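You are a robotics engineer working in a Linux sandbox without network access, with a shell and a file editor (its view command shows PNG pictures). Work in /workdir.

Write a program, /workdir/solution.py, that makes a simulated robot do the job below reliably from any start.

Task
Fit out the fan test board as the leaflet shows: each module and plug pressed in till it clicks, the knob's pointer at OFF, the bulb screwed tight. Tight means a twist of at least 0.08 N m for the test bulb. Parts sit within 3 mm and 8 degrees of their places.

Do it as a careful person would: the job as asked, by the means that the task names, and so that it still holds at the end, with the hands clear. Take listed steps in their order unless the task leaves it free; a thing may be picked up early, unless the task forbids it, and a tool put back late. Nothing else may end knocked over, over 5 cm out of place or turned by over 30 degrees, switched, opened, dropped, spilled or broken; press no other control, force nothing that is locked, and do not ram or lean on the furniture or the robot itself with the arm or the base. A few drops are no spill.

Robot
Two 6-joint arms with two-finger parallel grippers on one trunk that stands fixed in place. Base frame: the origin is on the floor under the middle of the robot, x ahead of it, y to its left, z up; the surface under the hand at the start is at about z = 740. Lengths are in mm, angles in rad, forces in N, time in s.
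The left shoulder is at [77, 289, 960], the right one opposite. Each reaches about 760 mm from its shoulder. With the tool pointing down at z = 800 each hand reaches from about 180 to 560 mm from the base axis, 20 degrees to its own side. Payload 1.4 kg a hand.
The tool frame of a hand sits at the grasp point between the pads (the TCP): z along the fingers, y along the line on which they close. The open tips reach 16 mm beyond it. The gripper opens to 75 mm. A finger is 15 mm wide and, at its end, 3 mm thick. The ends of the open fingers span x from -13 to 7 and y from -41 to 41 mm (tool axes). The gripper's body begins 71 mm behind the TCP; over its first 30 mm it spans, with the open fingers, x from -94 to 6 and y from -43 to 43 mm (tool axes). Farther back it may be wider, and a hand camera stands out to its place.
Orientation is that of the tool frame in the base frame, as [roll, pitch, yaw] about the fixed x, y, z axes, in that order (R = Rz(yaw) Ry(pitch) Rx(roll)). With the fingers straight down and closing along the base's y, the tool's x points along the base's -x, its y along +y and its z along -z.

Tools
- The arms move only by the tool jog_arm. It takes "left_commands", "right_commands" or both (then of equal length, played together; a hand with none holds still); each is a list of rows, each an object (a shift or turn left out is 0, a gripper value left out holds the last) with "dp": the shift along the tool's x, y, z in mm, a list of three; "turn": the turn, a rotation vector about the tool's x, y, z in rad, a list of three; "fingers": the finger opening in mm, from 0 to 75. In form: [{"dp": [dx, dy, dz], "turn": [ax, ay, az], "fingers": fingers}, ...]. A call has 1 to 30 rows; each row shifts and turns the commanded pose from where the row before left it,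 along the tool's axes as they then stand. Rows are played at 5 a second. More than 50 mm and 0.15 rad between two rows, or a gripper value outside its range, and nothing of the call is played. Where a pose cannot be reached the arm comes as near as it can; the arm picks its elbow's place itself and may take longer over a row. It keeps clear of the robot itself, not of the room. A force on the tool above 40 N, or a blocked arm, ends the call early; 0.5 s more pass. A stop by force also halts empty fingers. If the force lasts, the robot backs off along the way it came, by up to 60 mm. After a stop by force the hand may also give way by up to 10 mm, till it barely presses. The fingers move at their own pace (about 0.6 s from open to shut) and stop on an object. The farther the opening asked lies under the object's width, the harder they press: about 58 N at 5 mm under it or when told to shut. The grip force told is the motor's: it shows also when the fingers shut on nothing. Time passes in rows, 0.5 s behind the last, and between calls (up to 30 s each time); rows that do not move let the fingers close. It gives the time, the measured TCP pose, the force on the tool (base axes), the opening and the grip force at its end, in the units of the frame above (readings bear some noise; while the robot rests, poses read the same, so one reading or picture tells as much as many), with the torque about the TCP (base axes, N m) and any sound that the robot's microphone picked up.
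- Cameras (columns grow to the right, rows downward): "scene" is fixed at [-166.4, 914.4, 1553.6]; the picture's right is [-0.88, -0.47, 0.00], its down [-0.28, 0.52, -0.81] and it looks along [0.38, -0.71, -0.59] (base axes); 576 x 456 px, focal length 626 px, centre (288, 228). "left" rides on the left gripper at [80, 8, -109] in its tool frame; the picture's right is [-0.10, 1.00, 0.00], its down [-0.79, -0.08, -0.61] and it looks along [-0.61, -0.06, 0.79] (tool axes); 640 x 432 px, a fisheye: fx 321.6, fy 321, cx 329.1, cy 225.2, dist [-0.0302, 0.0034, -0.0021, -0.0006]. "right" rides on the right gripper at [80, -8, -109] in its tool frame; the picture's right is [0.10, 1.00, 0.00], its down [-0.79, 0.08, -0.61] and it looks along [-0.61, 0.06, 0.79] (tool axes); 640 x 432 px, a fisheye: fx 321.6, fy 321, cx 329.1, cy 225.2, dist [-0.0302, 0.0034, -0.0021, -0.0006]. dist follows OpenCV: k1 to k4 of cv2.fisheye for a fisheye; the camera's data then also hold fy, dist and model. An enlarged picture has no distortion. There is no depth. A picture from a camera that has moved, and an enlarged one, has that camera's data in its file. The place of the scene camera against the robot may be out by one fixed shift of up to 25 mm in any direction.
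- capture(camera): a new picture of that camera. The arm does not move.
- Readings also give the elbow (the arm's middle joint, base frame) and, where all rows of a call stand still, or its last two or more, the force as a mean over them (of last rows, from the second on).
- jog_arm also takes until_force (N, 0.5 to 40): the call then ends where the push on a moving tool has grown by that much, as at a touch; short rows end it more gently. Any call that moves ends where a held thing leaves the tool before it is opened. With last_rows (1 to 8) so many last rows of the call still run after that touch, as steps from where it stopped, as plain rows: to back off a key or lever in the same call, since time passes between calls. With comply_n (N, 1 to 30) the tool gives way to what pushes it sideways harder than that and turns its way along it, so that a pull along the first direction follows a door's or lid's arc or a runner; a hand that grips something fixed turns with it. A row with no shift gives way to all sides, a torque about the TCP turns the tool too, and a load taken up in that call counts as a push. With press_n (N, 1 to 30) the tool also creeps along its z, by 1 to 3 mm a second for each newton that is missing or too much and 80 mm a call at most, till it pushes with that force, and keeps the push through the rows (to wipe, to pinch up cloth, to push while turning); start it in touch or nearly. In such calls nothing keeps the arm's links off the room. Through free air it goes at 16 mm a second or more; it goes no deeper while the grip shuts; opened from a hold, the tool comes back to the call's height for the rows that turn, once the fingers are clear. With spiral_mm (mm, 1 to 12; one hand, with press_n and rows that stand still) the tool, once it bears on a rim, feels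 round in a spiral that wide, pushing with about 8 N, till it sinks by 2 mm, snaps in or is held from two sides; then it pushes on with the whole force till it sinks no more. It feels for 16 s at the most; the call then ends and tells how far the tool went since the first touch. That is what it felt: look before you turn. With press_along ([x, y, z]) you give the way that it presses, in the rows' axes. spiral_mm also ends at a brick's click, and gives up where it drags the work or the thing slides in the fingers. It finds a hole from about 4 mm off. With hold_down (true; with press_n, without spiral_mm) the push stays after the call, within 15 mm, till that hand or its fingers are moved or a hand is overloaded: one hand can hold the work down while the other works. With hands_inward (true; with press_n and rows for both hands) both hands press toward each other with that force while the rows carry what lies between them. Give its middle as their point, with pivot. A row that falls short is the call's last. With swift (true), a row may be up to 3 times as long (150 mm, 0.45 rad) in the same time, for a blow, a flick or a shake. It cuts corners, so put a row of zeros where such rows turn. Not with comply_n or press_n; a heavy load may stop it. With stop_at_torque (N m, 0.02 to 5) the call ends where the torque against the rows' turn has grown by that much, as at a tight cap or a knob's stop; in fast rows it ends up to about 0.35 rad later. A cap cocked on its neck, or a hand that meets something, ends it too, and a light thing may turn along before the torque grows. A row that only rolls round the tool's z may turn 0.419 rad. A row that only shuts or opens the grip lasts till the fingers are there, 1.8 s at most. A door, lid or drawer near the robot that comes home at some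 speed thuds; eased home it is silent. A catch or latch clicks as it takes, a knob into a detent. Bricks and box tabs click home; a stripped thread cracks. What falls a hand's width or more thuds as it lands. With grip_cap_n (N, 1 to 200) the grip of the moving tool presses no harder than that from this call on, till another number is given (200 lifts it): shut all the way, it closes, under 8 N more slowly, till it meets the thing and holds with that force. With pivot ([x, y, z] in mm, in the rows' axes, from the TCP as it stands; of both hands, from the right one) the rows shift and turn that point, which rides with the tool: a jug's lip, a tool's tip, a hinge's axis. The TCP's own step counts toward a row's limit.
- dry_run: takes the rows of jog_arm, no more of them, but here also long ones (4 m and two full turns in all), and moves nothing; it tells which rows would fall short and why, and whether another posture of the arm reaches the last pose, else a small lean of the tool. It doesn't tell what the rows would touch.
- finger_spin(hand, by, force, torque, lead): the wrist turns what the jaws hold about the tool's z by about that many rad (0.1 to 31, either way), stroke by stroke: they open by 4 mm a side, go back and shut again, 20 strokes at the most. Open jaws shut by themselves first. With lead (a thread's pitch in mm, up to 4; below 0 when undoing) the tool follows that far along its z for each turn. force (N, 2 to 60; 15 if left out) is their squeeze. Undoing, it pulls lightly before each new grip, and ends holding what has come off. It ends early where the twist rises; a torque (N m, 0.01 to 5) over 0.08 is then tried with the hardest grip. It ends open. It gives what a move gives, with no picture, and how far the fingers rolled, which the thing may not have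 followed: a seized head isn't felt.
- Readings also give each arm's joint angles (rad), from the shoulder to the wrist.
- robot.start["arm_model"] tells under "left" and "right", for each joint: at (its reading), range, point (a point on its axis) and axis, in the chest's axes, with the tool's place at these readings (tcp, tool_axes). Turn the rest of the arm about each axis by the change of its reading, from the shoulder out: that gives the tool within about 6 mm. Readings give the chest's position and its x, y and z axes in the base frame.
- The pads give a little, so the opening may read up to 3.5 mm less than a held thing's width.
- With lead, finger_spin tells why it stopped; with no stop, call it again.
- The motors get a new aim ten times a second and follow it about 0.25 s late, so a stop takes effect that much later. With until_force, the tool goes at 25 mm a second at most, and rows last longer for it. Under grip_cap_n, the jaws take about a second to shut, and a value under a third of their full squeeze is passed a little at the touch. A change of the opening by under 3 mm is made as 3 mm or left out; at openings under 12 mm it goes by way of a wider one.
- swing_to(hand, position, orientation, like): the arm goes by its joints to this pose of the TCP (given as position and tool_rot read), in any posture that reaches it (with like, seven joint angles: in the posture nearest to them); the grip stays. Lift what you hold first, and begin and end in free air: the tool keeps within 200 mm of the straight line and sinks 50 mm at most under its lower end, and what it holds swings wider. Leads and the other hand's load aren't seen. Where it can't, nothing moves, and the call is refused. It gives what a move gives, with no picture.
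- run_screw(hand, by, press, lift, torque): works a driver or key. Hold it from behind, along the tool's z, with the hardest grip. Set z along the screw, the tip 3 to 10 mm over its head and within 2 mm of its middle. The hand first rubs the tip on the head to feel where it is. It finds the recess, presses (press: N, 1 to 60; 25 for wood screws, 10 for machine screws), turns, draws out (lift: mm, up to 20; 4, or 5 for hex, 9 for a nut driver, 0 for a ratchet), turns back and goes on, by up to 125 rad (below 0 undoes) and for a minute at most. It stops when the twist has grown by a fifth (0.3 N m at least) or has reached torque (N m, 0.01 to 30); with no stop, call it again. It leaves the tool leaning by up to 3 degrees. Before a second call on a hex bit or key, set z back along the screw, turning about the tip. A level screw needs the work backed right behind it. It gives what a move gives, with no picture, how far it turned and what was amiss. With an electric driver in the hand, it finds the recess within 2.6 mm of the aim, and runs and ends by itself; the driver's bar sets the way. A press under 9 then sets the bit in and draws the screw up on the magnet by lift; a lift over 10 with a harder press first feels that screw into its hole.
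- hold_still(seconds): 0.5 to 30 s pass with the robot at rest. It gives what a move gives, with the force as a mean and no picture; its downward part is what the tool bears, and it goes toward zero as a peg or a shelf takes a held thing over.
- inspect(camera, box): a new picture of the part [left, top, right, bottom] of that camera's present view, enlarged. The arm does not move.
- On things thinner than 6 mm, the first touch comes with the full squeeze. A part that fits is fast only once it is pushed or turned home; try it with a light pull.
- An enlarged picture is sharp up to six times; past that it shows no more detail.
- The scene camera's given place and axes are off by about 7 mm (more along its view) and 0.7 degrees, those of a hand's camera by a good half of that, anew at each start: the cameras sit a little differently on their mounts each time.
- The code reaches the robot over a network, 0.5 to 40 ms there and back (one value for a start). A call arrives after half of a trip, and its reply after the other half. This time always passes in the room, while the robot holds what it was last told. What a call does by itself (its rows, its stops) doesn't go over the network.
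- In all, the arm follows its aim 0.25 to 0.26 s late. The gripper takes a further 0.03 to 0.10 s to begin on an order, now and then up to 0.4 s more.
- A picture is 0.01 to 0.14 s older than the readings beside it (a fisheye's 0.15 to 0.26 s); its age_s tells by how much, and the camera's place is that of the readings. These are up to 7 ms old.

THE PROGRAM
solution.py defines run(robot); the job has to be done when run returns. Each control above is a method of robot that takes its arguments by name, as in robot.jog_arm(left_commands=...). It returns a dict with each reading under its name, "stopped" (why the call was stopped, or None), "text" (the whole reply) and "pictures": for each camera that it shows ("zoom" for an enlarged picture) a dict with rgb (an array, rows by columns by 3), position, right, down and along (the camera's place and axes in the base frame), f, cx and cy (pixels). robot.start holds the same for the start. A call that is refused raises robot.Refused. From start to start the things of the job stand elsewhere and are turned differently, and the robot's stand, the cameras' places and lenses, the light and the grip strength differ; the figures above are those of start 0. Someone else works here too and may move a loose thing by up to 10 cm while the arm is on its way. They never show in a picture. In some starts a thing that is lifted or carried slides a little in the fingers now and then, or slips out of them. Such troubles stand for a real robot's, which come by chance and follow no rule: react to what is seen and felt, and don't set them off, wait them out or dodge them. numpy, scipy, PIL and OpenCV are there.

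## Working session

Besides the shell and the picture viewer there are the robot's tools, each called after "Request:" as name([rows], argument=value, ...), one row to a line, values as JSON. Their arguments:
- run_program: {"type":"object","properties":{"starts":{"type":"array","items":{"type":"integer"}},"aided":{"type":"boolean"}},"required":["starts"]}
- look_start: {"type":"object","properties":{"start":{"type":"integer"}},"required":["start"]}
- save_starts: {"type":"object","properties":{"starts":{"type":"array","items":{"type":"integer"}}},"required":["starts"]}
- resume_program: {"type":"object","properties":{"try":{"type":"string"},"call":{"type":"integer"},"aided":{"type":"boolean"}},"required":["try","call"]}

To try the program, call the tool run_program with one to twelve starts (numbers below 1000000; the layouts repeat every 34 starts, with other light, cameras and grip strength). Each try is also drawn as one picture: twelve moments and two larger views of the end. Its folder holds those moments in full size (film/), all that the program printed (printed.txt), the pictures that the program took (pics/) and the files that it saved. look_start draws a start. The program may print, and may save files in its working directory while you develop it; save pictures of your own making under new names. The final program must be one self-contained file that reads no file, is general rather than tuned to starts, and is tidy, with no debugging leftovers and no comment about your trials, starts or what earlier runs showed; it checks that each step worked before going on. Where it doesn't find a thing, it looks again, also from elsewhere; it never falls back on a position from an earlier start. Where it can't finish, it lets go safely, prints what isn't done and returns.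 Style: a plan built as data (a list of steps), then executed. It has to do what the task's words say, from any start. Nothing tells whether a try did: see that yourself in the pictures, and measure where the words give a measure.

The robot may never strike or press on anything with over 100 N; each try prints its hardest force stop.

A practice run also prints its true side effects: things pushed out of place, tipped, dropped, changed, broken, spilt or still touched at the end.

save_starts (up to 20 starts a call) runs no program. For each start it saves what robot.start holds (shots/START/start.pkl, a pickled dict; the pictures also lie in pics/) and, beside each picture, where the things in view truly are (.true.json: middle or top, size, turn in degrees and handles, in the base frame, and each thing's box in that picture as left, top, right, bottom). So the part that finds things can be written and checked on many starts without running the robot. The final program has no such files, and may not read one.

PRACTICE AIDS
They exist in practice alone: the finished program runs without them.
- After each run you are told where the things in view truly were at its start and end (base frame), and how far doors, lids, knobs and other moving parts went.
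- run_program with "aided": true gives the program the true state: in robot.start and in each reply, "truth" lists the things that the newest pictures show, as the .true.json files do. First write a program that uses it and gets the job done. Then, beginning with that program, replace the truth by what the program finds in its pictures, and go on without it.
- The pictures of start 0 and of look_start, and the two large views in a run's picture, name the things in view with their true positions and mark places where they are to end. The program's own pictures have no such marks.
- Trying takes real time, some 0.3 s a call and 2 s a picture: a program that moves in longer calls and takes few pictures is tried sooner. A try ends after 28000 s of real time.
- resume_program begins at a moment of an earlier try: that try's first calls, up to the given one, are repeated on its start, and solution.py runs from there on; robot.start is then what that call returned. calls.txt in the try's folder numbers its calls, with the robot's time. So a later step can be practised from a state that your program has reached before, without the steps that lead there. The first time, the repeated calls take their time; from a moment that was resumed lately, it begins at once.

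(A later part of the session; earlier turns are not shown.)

```bash
cd /workdir; ls; ls src dev runs; wc -l src/*.py dev/*.py
```

```text
__pycache__
build.sh
dev
kin0.py
mont.py
pics
runs
shots
solution.py
src
start0
tab.py
tmp
dev:
a3.py
a3b.py
b1.py
b2.py
ba.py
c1.py
dim.py
e1.py
e2.py
e3.py
e4.py
e5.py
e6.py
err.py
err2.py
err2b.py
err3.py
err3b.py
err4.py
err5.py
h1.py
k1.py
k2.py
k3.py
k4.py
kin.py
lib.py
p1.py
p2.py
p3.py
p4.py
p5.py
quads.py
rect.py
t_survey.py
x1.py

runs:
002_start0
003_start0
004_start0
004_start2
004_start5
005_start0
005_start2
006_start0
007_start0
008_start0
009_start0
009_start2
010_start15
010_start3

src:
00_head.py
10_geom.py
20_shapes.py
25_catalogue.py
30_vision.py
35_kinematics.py
40_hand.py
50_arm.py
   10 src/00_head.py
   88 src/10_geom.py
  100 src/20_shapes.py
   75 src/25_catalogue.py
  124 src/30_vision.py
  119 src/35_kinematics.py
   41 src/40_hand.py
  149 src/50_arm.py
   14 dev/a3.py
   11 dev/a3b.py
   15 dev/b1.py
   23 dev/b2.py
   57 dev/ba.py
   21 dev/c1.py
   45 dev/dim.py
   33 dev/e1.py
   28 dev/e2.py
   26 dev/e3.py
   55 dev/e4.py
   20 dev/e5.py
   19 dev/e6.py
   18 dev/err.py
   35 dev/err2.py
   35 dev/err2b.py
   43 dev/err3.py
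   43 dev/err3b.py
   50 dev/err4.py
   15 dev/err5.py
    8 dev/h1.py
   18 dev/k1.py
   19 dev/k2.py
   17 dev/k3.py
   15 dev/k4.py
   64 dev/kin.py
   25 dev/lib.py
   20 dev/p1.py
   14 dev/p2.py
   20 dev/p3.py
   29 dev/p4.py
   20 dev/p5.py
   57 dev/quads.py
   30 dev/rect.py
   90 dev/t_survey.py
   17 dev/x1.py
 1775 total
```

```bash
cd /workdir; cat src/00_head.py src/10_geom.py src/20_shapes.py src/25_catalogue.py
```

```text
import math
from collections import namedtuple

import cv2
import numpy as np
from scipy.spatial.transform import Rotation

cv2.setNumThreads(1)
OPPONENT = np.array([[0.33, 0.34, 0.33], [1.2, -1.2, 0], [-0.7, -0.7, 1.4]], np.float32)

# ---------------------------------------------------------------- rigid motions

def unit(v):
    return v / np.maximum(np.linalg.norm(v, axis=-1, keepdims=True), 1e-12)


def rx(a):
    c, s = math.cos(a), math.sin(a)
    return np.array([[1, 0, 0], [0, c, -s], [0, s, c]])


def ry(a):
    c, s = math.cos(a), math.sin(a)
    return np.array([[c, 0, s], [0, 1, 0], [-s, 0, c]])


def rz(a):
    c, s = math.cos(a), math.sin(a)
    return np.array([[c, -s, 0], [s, c, 0], [0, 0, 1]])


def frame(R=None, p=(0, 0, 0)):
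    T = np.eye(4)
    if R is not None:
        T[:3, :3] = R
    T[:3, 3] = p
    return T


def shift(x=0, y=0, z=0):
    return frame(None, (x, y, z))


def inv(T):
    return frame(T[:3, :3].T, -T[:3, :3].T @ T[:3, 3])


def apply(T, points):
    return np.asarray(points) @ T[:3, :3].T + T[:3, 3]


def turn(vector):
    return cv2.Rodrigues(np.asarray(vector, float).reshape(3, 1))[0]


def turn_of(R):
    skew = np.array([R[2, 1] - R[1, 2], R[0, 2] - R[2, 0], R[1, 0] - R[0, 1]]) / 2
    sine, cosine = math.sqrt(skew @ skew), (R[0, 0] + R[1, 1] + R[2, 2] - 1) / 2
    if sine < 1e-6:
        return skew if cosine > 0 else cv2.Rodrigues(np.ascontiguousarray(R))[0].ravel()
    return skew * math.atan2(sine, cosine) / sine


def twist(x):
    """The motion made of a shift x[:3] and a rotation vector x[3:]."""
    return frame(turn(x[3:]), x[:3])


def twist_of(T):
    return np.concatenate([T[:3, 3], turn_of(T[:3, :3])])


def adjoint(T):
    """Carries small twists from the frame T into the frame that T is given in."""
    R, (x, y, z) = T[:3, :3], T[:3, 3]
    A = np.zeros((6, 6))
    A[:3, :3] = A[3:, 3:] = R
    A[:3, 3:] = np.array([[0, -z, y], [z, 0, -x], [-y, x, 0]]) @ R
    return A


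def stiffness(mm, degrees):
    """Information matrix of a pose that is known to so many mm and degrees along its axes."""
    return np.diag(1 / np.r_[np.broadcast_to(mm, 3), np.radians(np.broadcast_to(degrees, 3))] ** 2)


def wrap(a):
    return (a + np.pi) % (2 * np.pi) - np.pi


def heading(v):
    return math.atan2(v[1], v[0])


def grid(*axes):
    return np.stack(np.meshgrid(*axes, indexing="ij"), -1).reshape(-1, len(axes)).astype(float)


# ---------------------------------------------------------------- shapes

def circle(r, x=0, y=0, n=24):
    a = np.arange(n) * 2 * np.pi / n
    return np.c_[x + r * np.cos(a), y + r * np.sin(a)]


def rounded(corners, r, inset=0):
    """Outline of a counter-clockwise polygon with corners rounded to radius r."""
    corners = np.asarray(corners, float)
    along = unit(np.roll(corners, -1, 0) - corners)
    outward = np.c_[along[:, 1], -along[:, 0]]
    points = []
    for corner, a, b in zip(corners, np.roll(outward, 1, 0), outward):
        centre = corner - r * (a + b) / (1 + a @ b)
        points += [centre + (r - inset) * unit(a + t * (b - a)) for t in (0, 0.36, 0.64, 1)]
    return np.array(points)


def rect(w, d, x=0, y=0):
    return np.array([[-w, -d], [w, -d], [w, d], [-w, d]]) / 2 + [x, y]


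def at(outline, z):
    return np.c_[outline, np.full(len(outline), z)]


def prism(outline, bottom, top):
    return [at(outline, bottom), at(outline, top)]


def lathe(profile, x=0, y=0, n=24):
    return [at(circle(r, x, y, n), z) for r, z in profile]


def pillow(corners, r, bottom, top, fillet):
    """A prism with rounded corners and filleted top and bottom edges."""
    steps = [(fillet * (1 - math.sin(a)), fillet * (1 - math.cos(a))) for a in np.linspace(0, np.pi / 2, 4)]
    return ([at(rounded(corners, r, i), bottom + h) for i, h in steps]
            + [at(rounded(corners, r, i), top - h) for i, h in steps[::-1]])


class Shape:
    """Convex solids, each lofted through rings, and outlines drawn on them, as sampled edges."""

    def __init__(self, solids, marks=(), spacing=2.0):
        self.hulls, edges = [], []
        for rings in solids:
            a = np.array(rings, float)
            b = np.roll(a, -1, 1)
            sides = unit(np.cross(b[1:] - a[:-1], a[1:] - b[:-1]))
            ends = [sign * unit(np.cross(a[k], b[k]).sum(0)) for sign, k in ((-1, 0), (1, -1))]
            normals = np.vstack([sides.reshape(-1, 3), ends])
            self.hulls.append(np.c_[normals, (a.reshape(-1, 3) @ normals.T).max(0)])
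            faces = np.concatenate([np.broadcast_to(ends[0], a[:1].shape), sides, np.broadcast_to(ends[1], a[:1].shape)])
            for p, q, m, n in ((a, b, faces[:-1], faces[1:]), (a[:-1], a[1:], sides, np.roll(sides, 1, 1))):
                edges.append(np.concatenate([p, q, m, n, (m * n).sum(-1, keepdims=True) < 0.78], -1).reshape(-1, 13))
        for ring, normal in marks:
            normal = np.broadcast_to(normal, ring.shape)
            sides = np.c_[ring, np.roll(ring, -1, 0), normal, normal, np.ones(len(ring))]
            edges.append(sides if len(ring) > 2 else sides[:1])
        edges = np.vstack(edges)
        length = np.linalg.norm(edges[:, 3:6] - edges[:, :3], axis=1)
        count = np.ceil(length / spacing + 0.013).astype(int)
        owner = np.repeat(np.arange(len(edges)), count)
        t = ((np.arange(len(owner)) - (np.cumsum(count) - count)[owner] + 0.5) / count[owner])[:, None]
        edges = edges[owner]
        self.points = edges[:, :3] * (1 - t) + edges[:, 3:6] * t
        self.tangents = unit(edges[:, 3:6] - edges[:, :3])
        self.faces = edges[:, 6:9], edges[:, 9:12]
        self.sharp = edges[:, 12] > 0
        self.weights = (length / count)[owner]
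        self.corners = np.vstack([np.vstack(rings) for rings in solids] or [ring for ring, _ in marks])
        self.low, self.high = self.corners.min(0), self.corners.max(0)
        self.centre = (self.low + self.high) / 2
        self.radius = np.linalg.norm(self.corners - self.centre, axis=1).max()

    def hides(self, points, eye, margin):
        """Which points lie behind the shape, grown by margin, as seen from eye."""
        hidden = np.zeros(len(points), bool)
        for hull in self.hulls:
            near = points @ hull[:, :3].T - hull[:, 3] - margin
            step = near - (hull[:, :3] @ eye - hull[:, 3] - margin)
            t = near / np.where(abs(step) < 1e-9, 1e-9, step)
            hidden |= np.where(step > 0, t, 0).max(1, initial=0) < np.where(step > 0, 1, t).min(1, initial=1)
        return hidden

    def seen_from(self, eye):
        """Indices of the edge samples that show from eye, and which of them lie on the outline."""
        rays = eye - self.points
        a, b = ((face * rays).sum(1) > 0 for face in self.faces)
        index = np.flatnonzero((a != b) | (a & self.sharp))
        index = index[~self.hides(self.points[index], eye, -0.12)]
        return index, (a != b)[index]

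    def distance(self, points):
        """A lower bound on each point's distance from the shape."""
        return np.min([(points @ hull[:, :3].T - hull[:, 3]).max(1) for hull in self.hulls], 0)


# ---------------------------------------------------------------- the board and its parts

TABLE, PLATE = 740.0, 780.0
UP = np.array([0.0, 0.0, 1.0])
BODY, CAP = 16.0, 27.0
WINDOWS = [(-104, 35, 48), (-24, 35, 74), (52, 35, 32), (116, 35, 48), (-116, -35, 26), (-80, -35, 30),
           (-44, -35, 26), (-4, -35, 26), (27, -35, 26), (58, -35, 26), (116, -35, 48)]
PLATE_OUTLINE = rect(292, 141, 8, -1)


def drawn(outline, z):
    return at(outline, z + 0.05), UP


def board_shape():
    """The board, with x to the right and y to the back, and its origin on the plate."""
    marks = [drawn(rounded(PLATE_OUTLINE, 3), -0.05)]
    for x, y, width in WINDOWS:
        window = rect(width - 3.6, 40.4, x, y)
        marks.append(drawn(window, -0.05))
        for a, b in zip(at(window, -3), np.roll(at(window, -3), -1, 0)):
            marks.append((np.array([a + 4 * unit(b - a), b - 4 * unit(b - a)]), np.cross(UP, unit(b - a))))
    return Shape([], marks)


def module(width, solids=(), marks=()):
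    body = [at(rect(width - 6.6, 37.4), 0), *prism(rect(width - 4, 40), 1.3, BODY + 0.2)]
    return Shape([body, prism(rounded(rect(width, 44), 2), BODY, CAP), *solids], marks, 1.5)


def pin(r, top, x, y):
    return lathe([(r - 0.9, 0), (r, 1.1), (r, top + 0.3)], x, y, 10)


def blade(y):
    return [at(rect(1, 6, 0, y), 0), *prism(rect(2, 7, 0, y), 0.8, 13.3)]


def holes(*places):
    return [drawn(circle(r, x, y, 12), CAP) for r, x, y in places]


def dome(r, z, rise, start=0.0):
    return [(r * math.cos(a), z + rise * math.sin(a)) for a in np.linspace(start, 1.42, 7)]


PLUG_OUTLINE = [(-19, -18), (19, -18), (19, 2), (8, 20), (-8, 20), (-19, 2)]
SHAPES = {
    "bulb holder": module(48, [lathe([(18, CAP - 0.2), (18, 45.7)], n=32)], [drawn(circle(13.3, n=32), 45.7)]),
    "capacitor socket": module(74, marks=holes(*[(1.75, x, y) for x, y in grid([-19, 19], [-5, 5])])),
    "two-pin socket": module(32, marks=holes((2.25, 0, -8), (2.25, 0, 8))),
    "three-pin socket": module(48, marks=holes((3.75, 0, 11), (2.75, -9.5, -8), (2.75, 9.5, -8))),
    "main switch": module(26, [pillow(rect(15, 30), 2.05, 22, 31, 2)]),
    "fuse base": module(30, marks=[drawn(rect(2.6, 7.6, 0, y), CAP) for y in (-11, 11)]),
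    "pilot lamp": module(26, [lathe([(7, CAP - 0.2)] + dome(7, 28.7, 3), n=20)]),
    "rocker switch": module(26, [pillow(rect(15, 30), 2.05, 22, 31, 2)]),
    "fan regulator": module(48, [lathe([(3, CAP - 0.2), (3, 37), (2, 38)], n=16)],
                            [drawn(rect(13, 6, x, 17.35), CAP) for x in (-14.5, 14.5)]),
    "bulb": Shape([lathe([(11.7, 0), (12.7, 1.5), (12.7, 17.2)]), lathe([(14.5, 17), (16, 30.2)]),
                   lathe([(16, 30), (20.6, 40.5)] + dome(22.6, 49.5, 22.6, -0.15))], spacing=1.5),
    "fuse carrier": Shape([pillow(rect(18, 38), 3.05, 13, 33, 3), blade(-11), blade(11)], spacing=1.2),
    "knob": Shape([lathe([(12, 0), (12, 11.2)]), lathe([(12.45, 11), (12.45, 19.2)])],
                  [drawn(rect(2.2, 9.8, 0, 6.8), 19.2)], 1.2),
    "capacitor": Shape([lathe([(12, 12), (12, 52.2), (11.2, 53)], n=32), pin(1.5, 12, 0, -5), pin(1.5, 12, 0, 5)],
                       [(at(circle(12.05, n=32), z), at(circle(1, n=32), 0)) for z in (41.4, 46.5)], 1.2),
    "neon tester": Shape([pillow(rect(22, 34), 4.05, 16.2, 38.2, 4), pin(2, 16.2, 0, -8), pin(2, 16.2, 0, 8),
                          lathe([(5, 38), (3, 41.2)], n=16)], spacing=1.2),
    "three-pin plug": Shape([pillow(PLUG_OUTLINE, 4, 16.3, 40, 1.5), pin(3.5, 16.3, 0, 11), pin(2.5, 16.3, -9.5, -8),
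                             pin(2.5, 16.3, 9.5, -8)] + [lathe([(3, 39.8), (2, 42)], x, -7, 12) for x in (-10, 0, 10)],
                            spacing=1.2),
}
BOARD = board_shape()
BOARD_BOX = Shape([prism(rect(298, 147, 8, -1), TABLE - PLATE, 0)], spacing=20)
```

```bash
cd /workdir; cat src/30_vision.py src/35_kinematics.py
```

```text
# ---------------------------------------------------------------- fitting shapes to pictures

class View:
    """An undistorted picture with its camera's pose and the things that may hide part of it."""

    def __init__(self, picture, camera, covers=()):
        self.rgb, self.f = picture["rgb"], picture["f"]
        self.middle = np.array([picture["cx"], picture["cy"]]) - 0.5
        self.size = np.array(self.rgb.shape[1::-1])
        self.camera, self.covers = camera, list(covers)
        self.levels = {}

    def level(self, k):
        """Brightness and two colour differences, at 1 / 2 ** k of the full size."""
        if k not in self.levels:
            if k:
                self.levels[k] = cv2.pyrDown(self.level(k - 1))
            else:
                smooth = cv2.GaussianBlur(self.rgb.astype(np.float32), (0, 0), 0.7)
                self.levels[k] = cv2.transform(smooth, OPPONENT)
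        return self.levels[k]

    def pixels(self, points):
        c = apply(inv(self.camera), points)
        return c[..., :2] / np.maximum(c[..., 2:], 1) * self.f + self.middle

    def shows(self, points, border=3, but=None):
        """Which points fall in the picture and are hidden by none of the covers."""
        uv = self.pixels(points)
        good = ((uv > border) & (uv < self.size - 1 - border)).all(1)
        eye = self.camera[:3, 3]
        for shape, pose, margin in self.covers:
            if pose is but or not good.any():
                continue
            back = inv(pose)
            local, origin = apply(back, points[good]), apply(back, eye)
            rays = local - origin
            t = np.clip(rays @ (shape.centre - origin) / (rays * rays).sum(1), 0, 1)
            near = np.linalg.norm(origin + t[:, None] * rays - shape.centre, axis=1) < shape.radius + margin
            if near.any():
                good[np.flatnonzero(good)[near]] = ~shape.hides(local[near], origin, margin)
        return good

    def edges(self, shape, pose, most, but=None):
        """At most so many evenly spread edge samples of the shape that show, and the share that shows."""
        index, _ = shape.seen_from(apply(inv(pose), self.camera[:3, 3]))
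        if len(index) > most:
            total = np.cumsum(shape.weights[index])
            index = index[np.searchsorted(total, (np.arange(most) + 0.5) / most * total[-1])]
        good = self.shows(apply(pose, shape.points[index]), but=but)
        return index[good], good.mean() if len(good) else 0.0

    def lines(self, shape, pose, index):
        """Pixels and normals of edge samples, and how a twist of the shape moves them along the normals."""
        T = inv(self.camera) @ pose
        local = shape.points[index]
        c, d = apply(T, local), shape.tangents[index] @ T[:3, :3].T
        flat = c[:, :2] / c[:, 2:]
        along = unit(d[:, :2] - flat * d[:, 2:])
        normal = np.c_[-along[:, 1], along[:, 0]]
        pull = (np.c_[normal, -(normal * flat).sum(1)] * self.f / c[:, 2:]) @ T[:3, :3]
        return flat * self.f + self.middle, normal, np.c_[pull, np.cross(local, pull)]

    def crossings(self, uv, normal, reach):
        """Offsets and strengths of the picture's edges across each line, within reach pixels."""
        k = int(np.clip(math.floor(math.log2(reach / 7)), 0, 3))
        step = 2 ** k * 0.7
        count = int(reach / step) + 2
        offsets = np.arange(-count, count + 1) * step
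        along = np.c_[normal[:, 1], -normal[:, 0]] * 2 ** k * 1.3
        base = uv[:, None] + offsets[:, None] * normal[:, None]
        left, mid, right = (cv2.remap(self.level(k), ((base + s * along[:, None]) / 2 ** k).astype(np.float32), None,
                                      cv2.INTER_LINEAR, borderMode=cv2.BORDER_REPLICATE) for s in (-1, 0, 1))
        profile = (left + mid + right) / 3
        across = np.linalg.norm(profile[:, 2:] - profile[:, :-2], axis=2) / 1.4
        aslant = np.linalg.norm(left - right, axis=2)[:, 2:-2] / 2.6
        a, b, c = across[:, :-2], across[:, 1:-1], across[:, 2:]
        peak = (b > a) & (b >= c)
        fine = np.where(peak, 0.5 * (a - c) / np.minimum(a - 2 * b + c, -1e-9), 0)
        grain = 0.022 * (profile[:, 2:-2, 0] + 14)
        strength = peak * b ** 2 / (b ** 2 + 4 * aslant ** 2 + grain ** 2) * np.sqrt(b / (b.max(1, keepdims=True) + 1e-9))
        return offsets[2:-2] + fine * step, strength


Fit = namedtuple("Fit", "pose score information shown")


def fit_shape(views, shape, pose, prior, reach, start=None, but=None, most=220):
    """Refines a pose on the edges in the views, searching reach mm at first.

    prior is the information matrix of pose, in the shape's frame.
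    """
    T = pose if start is None else start
    score, shown, information = 0.0, 0.0, np.zeros((6, 6))
    spans = [reach * 0.45 ** k for k in range(6) if reach * 0.45 ** k > 0.55] + [0.5, 0.5]
    for span in spans:
        rows, shown = [], 0.0
        for view in views:
            scale = view.f / np.linalg.norm(apply(T, shape.centre) - view.camera[:3, 3])
            index, share = view.edges(shape, T, most, but)
            shown = max(shown, share)
            if len(index) >= 8:
                uv, normal, jacobian = view.lines(shape, T, index)
                pixels = max(span * scale, 2.2)
                rows.append((jacobian, *view.crossings(uv, normal, pixels * 1.3), pixels / 2))
        if not rows:
            return Fit(T, 0.0, np.zeros((6, 6)), 0.0)
        x, away = np.zeros(6), twist_of(inv(pose) @ T)
        for _ in range(5):
            information, push, hits = np.zeros((6, 6)), np.zeros(6), []
            for jacobian, offsets, strength, sigma in rows:
                w = strength * np.exp(-0.5 * ((offsets - (jacobian @ x)[:, None]) / sigma) ** 2)
                total = w.sum(1)
                goal = (w * offsets).sum(1) / (total + 1e-9)
                weight = total / (total + 0.2) / (4 * sigma ** 2)
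                information += jacobian.T @ (jacobian * weight[:, None])
                push += jacobian.T @ (goal * weight)
                hits.append(w.max(1))
            x = np.linalg.solve(information + prior, push - prior @ away)
        T = T @ twist(x)
        score = float(np.concatenate(hits).mean())
    return Fit(T, score, information, shown)


# ---------------------------------------------------------------- the arms' geometry

SIDES = {"left": 1, "right": -1}
DOWN = np.diag([-1.0, 1.0, -1.0])
JOINT_LOW = np.array([-2.5, -1.45, 0.5, -1.49, 0.1, -2.01])
JOINT_HIGH = np.array([2.9, 1.98, 2.95, 1.49, 3.04, 2.01])
FOREARM, FOREARM_RISE = math.hypot(245, 60), math.atan2(60, 245)
GEAR_PLAY = np.radians([0.17, 0.07, 0.03, 0.06, 0.12, 0.07])
GEAR_GIVE = np.radians([0, 0.05, 0, 0.31, 0.88, 0])


def chain(side, q):
    """The tool's pose, and a point and the axis of each joint, at the joint angles q."""
    R1, p1 = rz(-side * q[0]), np.array([60, 300.0 * side, 960])
    p2, R2 = p1 + 20 * R1[:, 0], R1 @ ry(q[1])
    p3, R3 = p2 + 264 * R2[:, 2], R2 @ ry(q[2] - np.pi / 2)
    p4, R4 = p3 + R3 @ [245, 0, 60], R3 @ ry(q[3] - np.pi / 2)
    p5, R5 = p4 - 74 * R4[:, 2], R4 @ rx(side * (q[4] - np.pi / 2))
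    R6 = R5 @ rz(side * q[5])
    axes = [-side * R1[:, 2], R1[:, 1], R1[:, 1], R1[:, 1], side * R4[:, 0], side * R5[:, 2]]
    return frame(R6 @ DOWN, p5 + R6 @ [-44, 0, -166.3]), np.array([p1, p2, p3, p4, p5, p5]), np.array(axes)


def angles(side, T):
    """The joint angles, elbow up, that give the tool's pose T; None beyond the arm's length."""
    wrist = T[:3, 3] - 166.3 * T[:3, 2] - 44 * T[:3, 0] - [60, 300.0 * side, 960]
    bearing = heading(wrist)
    R = rz(-bearing) @ T[:3, :3] @ DOWN
    pitch, roll = math.atan2(R[0, 2], R[2, 2]), -math.asin(min(1, max(-1, R[1, 2])))
    spin = heading((ry(pitch) @ rx(roll)).T @ R[:, 0])
    out, up = math.hypot(wrist[0], wrist[1]) - 20 + 74 * math.sin(pitch), wrist[2] + 74 * math.cos(pitch)
    cosine = (out * out + up * up - 264 ** 2 - FOREARM ** 2) / (2 * 264 * FOREARM)
    if abs(cosine) > 1:
        return None
    bend = math.acos(cosine)
    shoulder = math.atan2(out, up) - math.atan2(FOREARM * math.sin(bend), 264 + FOREARM * cosine)
    elbow = bend + FOREARM_RISE
    return np.array([-side * bearing, shoulder, elbow, wrap(pitch - shoulder - elbow + np.pi), side * roll + np.pi / 2, side * spin])


def jacobian(side, q, point=None):
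    """How a point that rides on the tool shifts, and the tool turns, with each joint."""
    T, points, axes = chain(side, q)
    return np.vstack([np.cross(axes, (T[:3, 3] if point is None else point) - points).T, axes.T])


def sag(side, q):
    """How far the gears give under the arm's own weight."""
    T, points, axes = chain(side, q)
    masses = np.array([0, 1.4, 1.0, 0.47, 0.4, 0.8])
    centres = np.vstack([(points[:-1] + points[1:]) / 2, apply(T, [-38, 0, -100])])
    moments = np.cumsum((masses[:, None] * centres)[::-1], 0)[::-1] - np.cumsum(masses[::-1])[::-1, None] * points
    torque = 9.81e-3 * (axes[:, 1] * moments[:, 0] - axes[:, 0] * moments[:, 1])
    bend = GEAR_GIVE * torque
    bend[3] += math.radians(0.11) * math.tanh(torque[3] / 0.05)
    return bend


def pointing(position, yaw=0.0, tilt=0.0):
    """A tool pose with the fingers closing level, leaning by tilt from straight down towards yaw."""
    return frame(rz(yaw) @ ry(-tilt) @ DOWN, position)


class Calibration:
    """What lies between an arm's readings and the truth: joint zeros, camera mount and base."""

    SPREAD = np.r_[np.radians([1.5, 1, 1, 3, 1.5, 1.5]), 1.5, 1.5, 5, np.radians([0.3] * 3), 3, 3, 5, np.radians([0.4, 0.5])]

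    def __init__(self, side, errors=np.zeros(17)):
        self.side, self.errors = side, errors
        right, along = unit(np.array([-0.0979 * side, 0.9952, 0])), unit(np.array([-0.6095, -0.06 * side, 0.7905]))
        down = unit(np.cross(along, right))
        self.mount = frame(np.c_[np.cross(down, along), down, along], [80, 8 * side, -109.3]) @ twist(errors[6:12])
        shoulder = shift(60, 300 * side, 960)
        self.base = shoulder @ twist(np.r_[errors[12:16], errors[16] + math.radians(-1.2), 0]) @ inv(shoulder)

    def tool(self, q, play=0):
        return self.base @ chain(self.side, q + self.errors[:6] + GEAR_PLAY * play + sag(self.side, q))[0]

    def joints(self, T, rough=False):
        """The joint readings at which the tool truly has the pose T; None out of reach."""
        q = angles(self.side, inv(self.base) @ T)
        if q is None:
            return None
        q = q - self.errors[:6]
        q = q if rough else q - sag(self.side, q)
        return q if (q > JOINT_LOW).all() and (q < JOINT_HIGH).all() else None


Sighting = namedtuple("Sighting", "hand q play seen information")


def calibrate(sightings, board):
    """Fits both arms' errors and the level board's pose to sightings of the board."""
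    def misfit(sighting, calibration, T):
        return twist_of(inv(calibration.tool(sighting.q, sighting.play) @ calibration.mount @ sighting.seen) @ T)

    x, step = np.zeros(38), 1e-5
    spread = np.r_[Calibration.SPREAD, Calibration.SPREAD, 100, 100, 1e-3, 1]
    for _ in range(5):
        normal, push = np.diag(1 / spread ** 2), -x / spread ** 2
        boards = [board @ twist(np.r_[b[:3], 0, 0, b[3]]) for b in x[34:] + np.vstack([np.zeros(4), np.eye(4) * step])]
        models = {}
        for k, (hand, side) in enumerate(SIDES.items()):
            own = np.arange(17) + 17 * k
            trials = [Calibration(side, e) for e in x[own] + np.vstack([np.zeros(17), np.eye(17) * step])]
            models[hand], index = trials[0], np.r_[own, 34:38]
            for s in (s for s in sightings if s.hand == hand):
                r = misfit(s, trials[0], boards[0])
                J = (np.array([misfit(s, c, boards[0]) for c in trials[1:]] + [misfit(s, trials[0], b) for b in boards[1:]]) - r).T / step
                W = np.linalg.inv(np.linalg.inv(s.information) + J[:, :6] @ J[:, :6].T * math.radians(0.04) ** 2)
                W = W / (1 + r @ W @ r / 12)
                normal[np.ix_(index, index)] += J.T @ W @ J
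                push[index] -= J.T @ W @ r
        x = x + np.linalg.solve(normal, push)
    models = {hand: Calibration(side, x[17 * k:17 * k + 17]) for k, (hand, side) in enumerate(SIDES.items())}
    return models, board @ twist(np.r_[x[34:37], 0, 0, x[37]])
```

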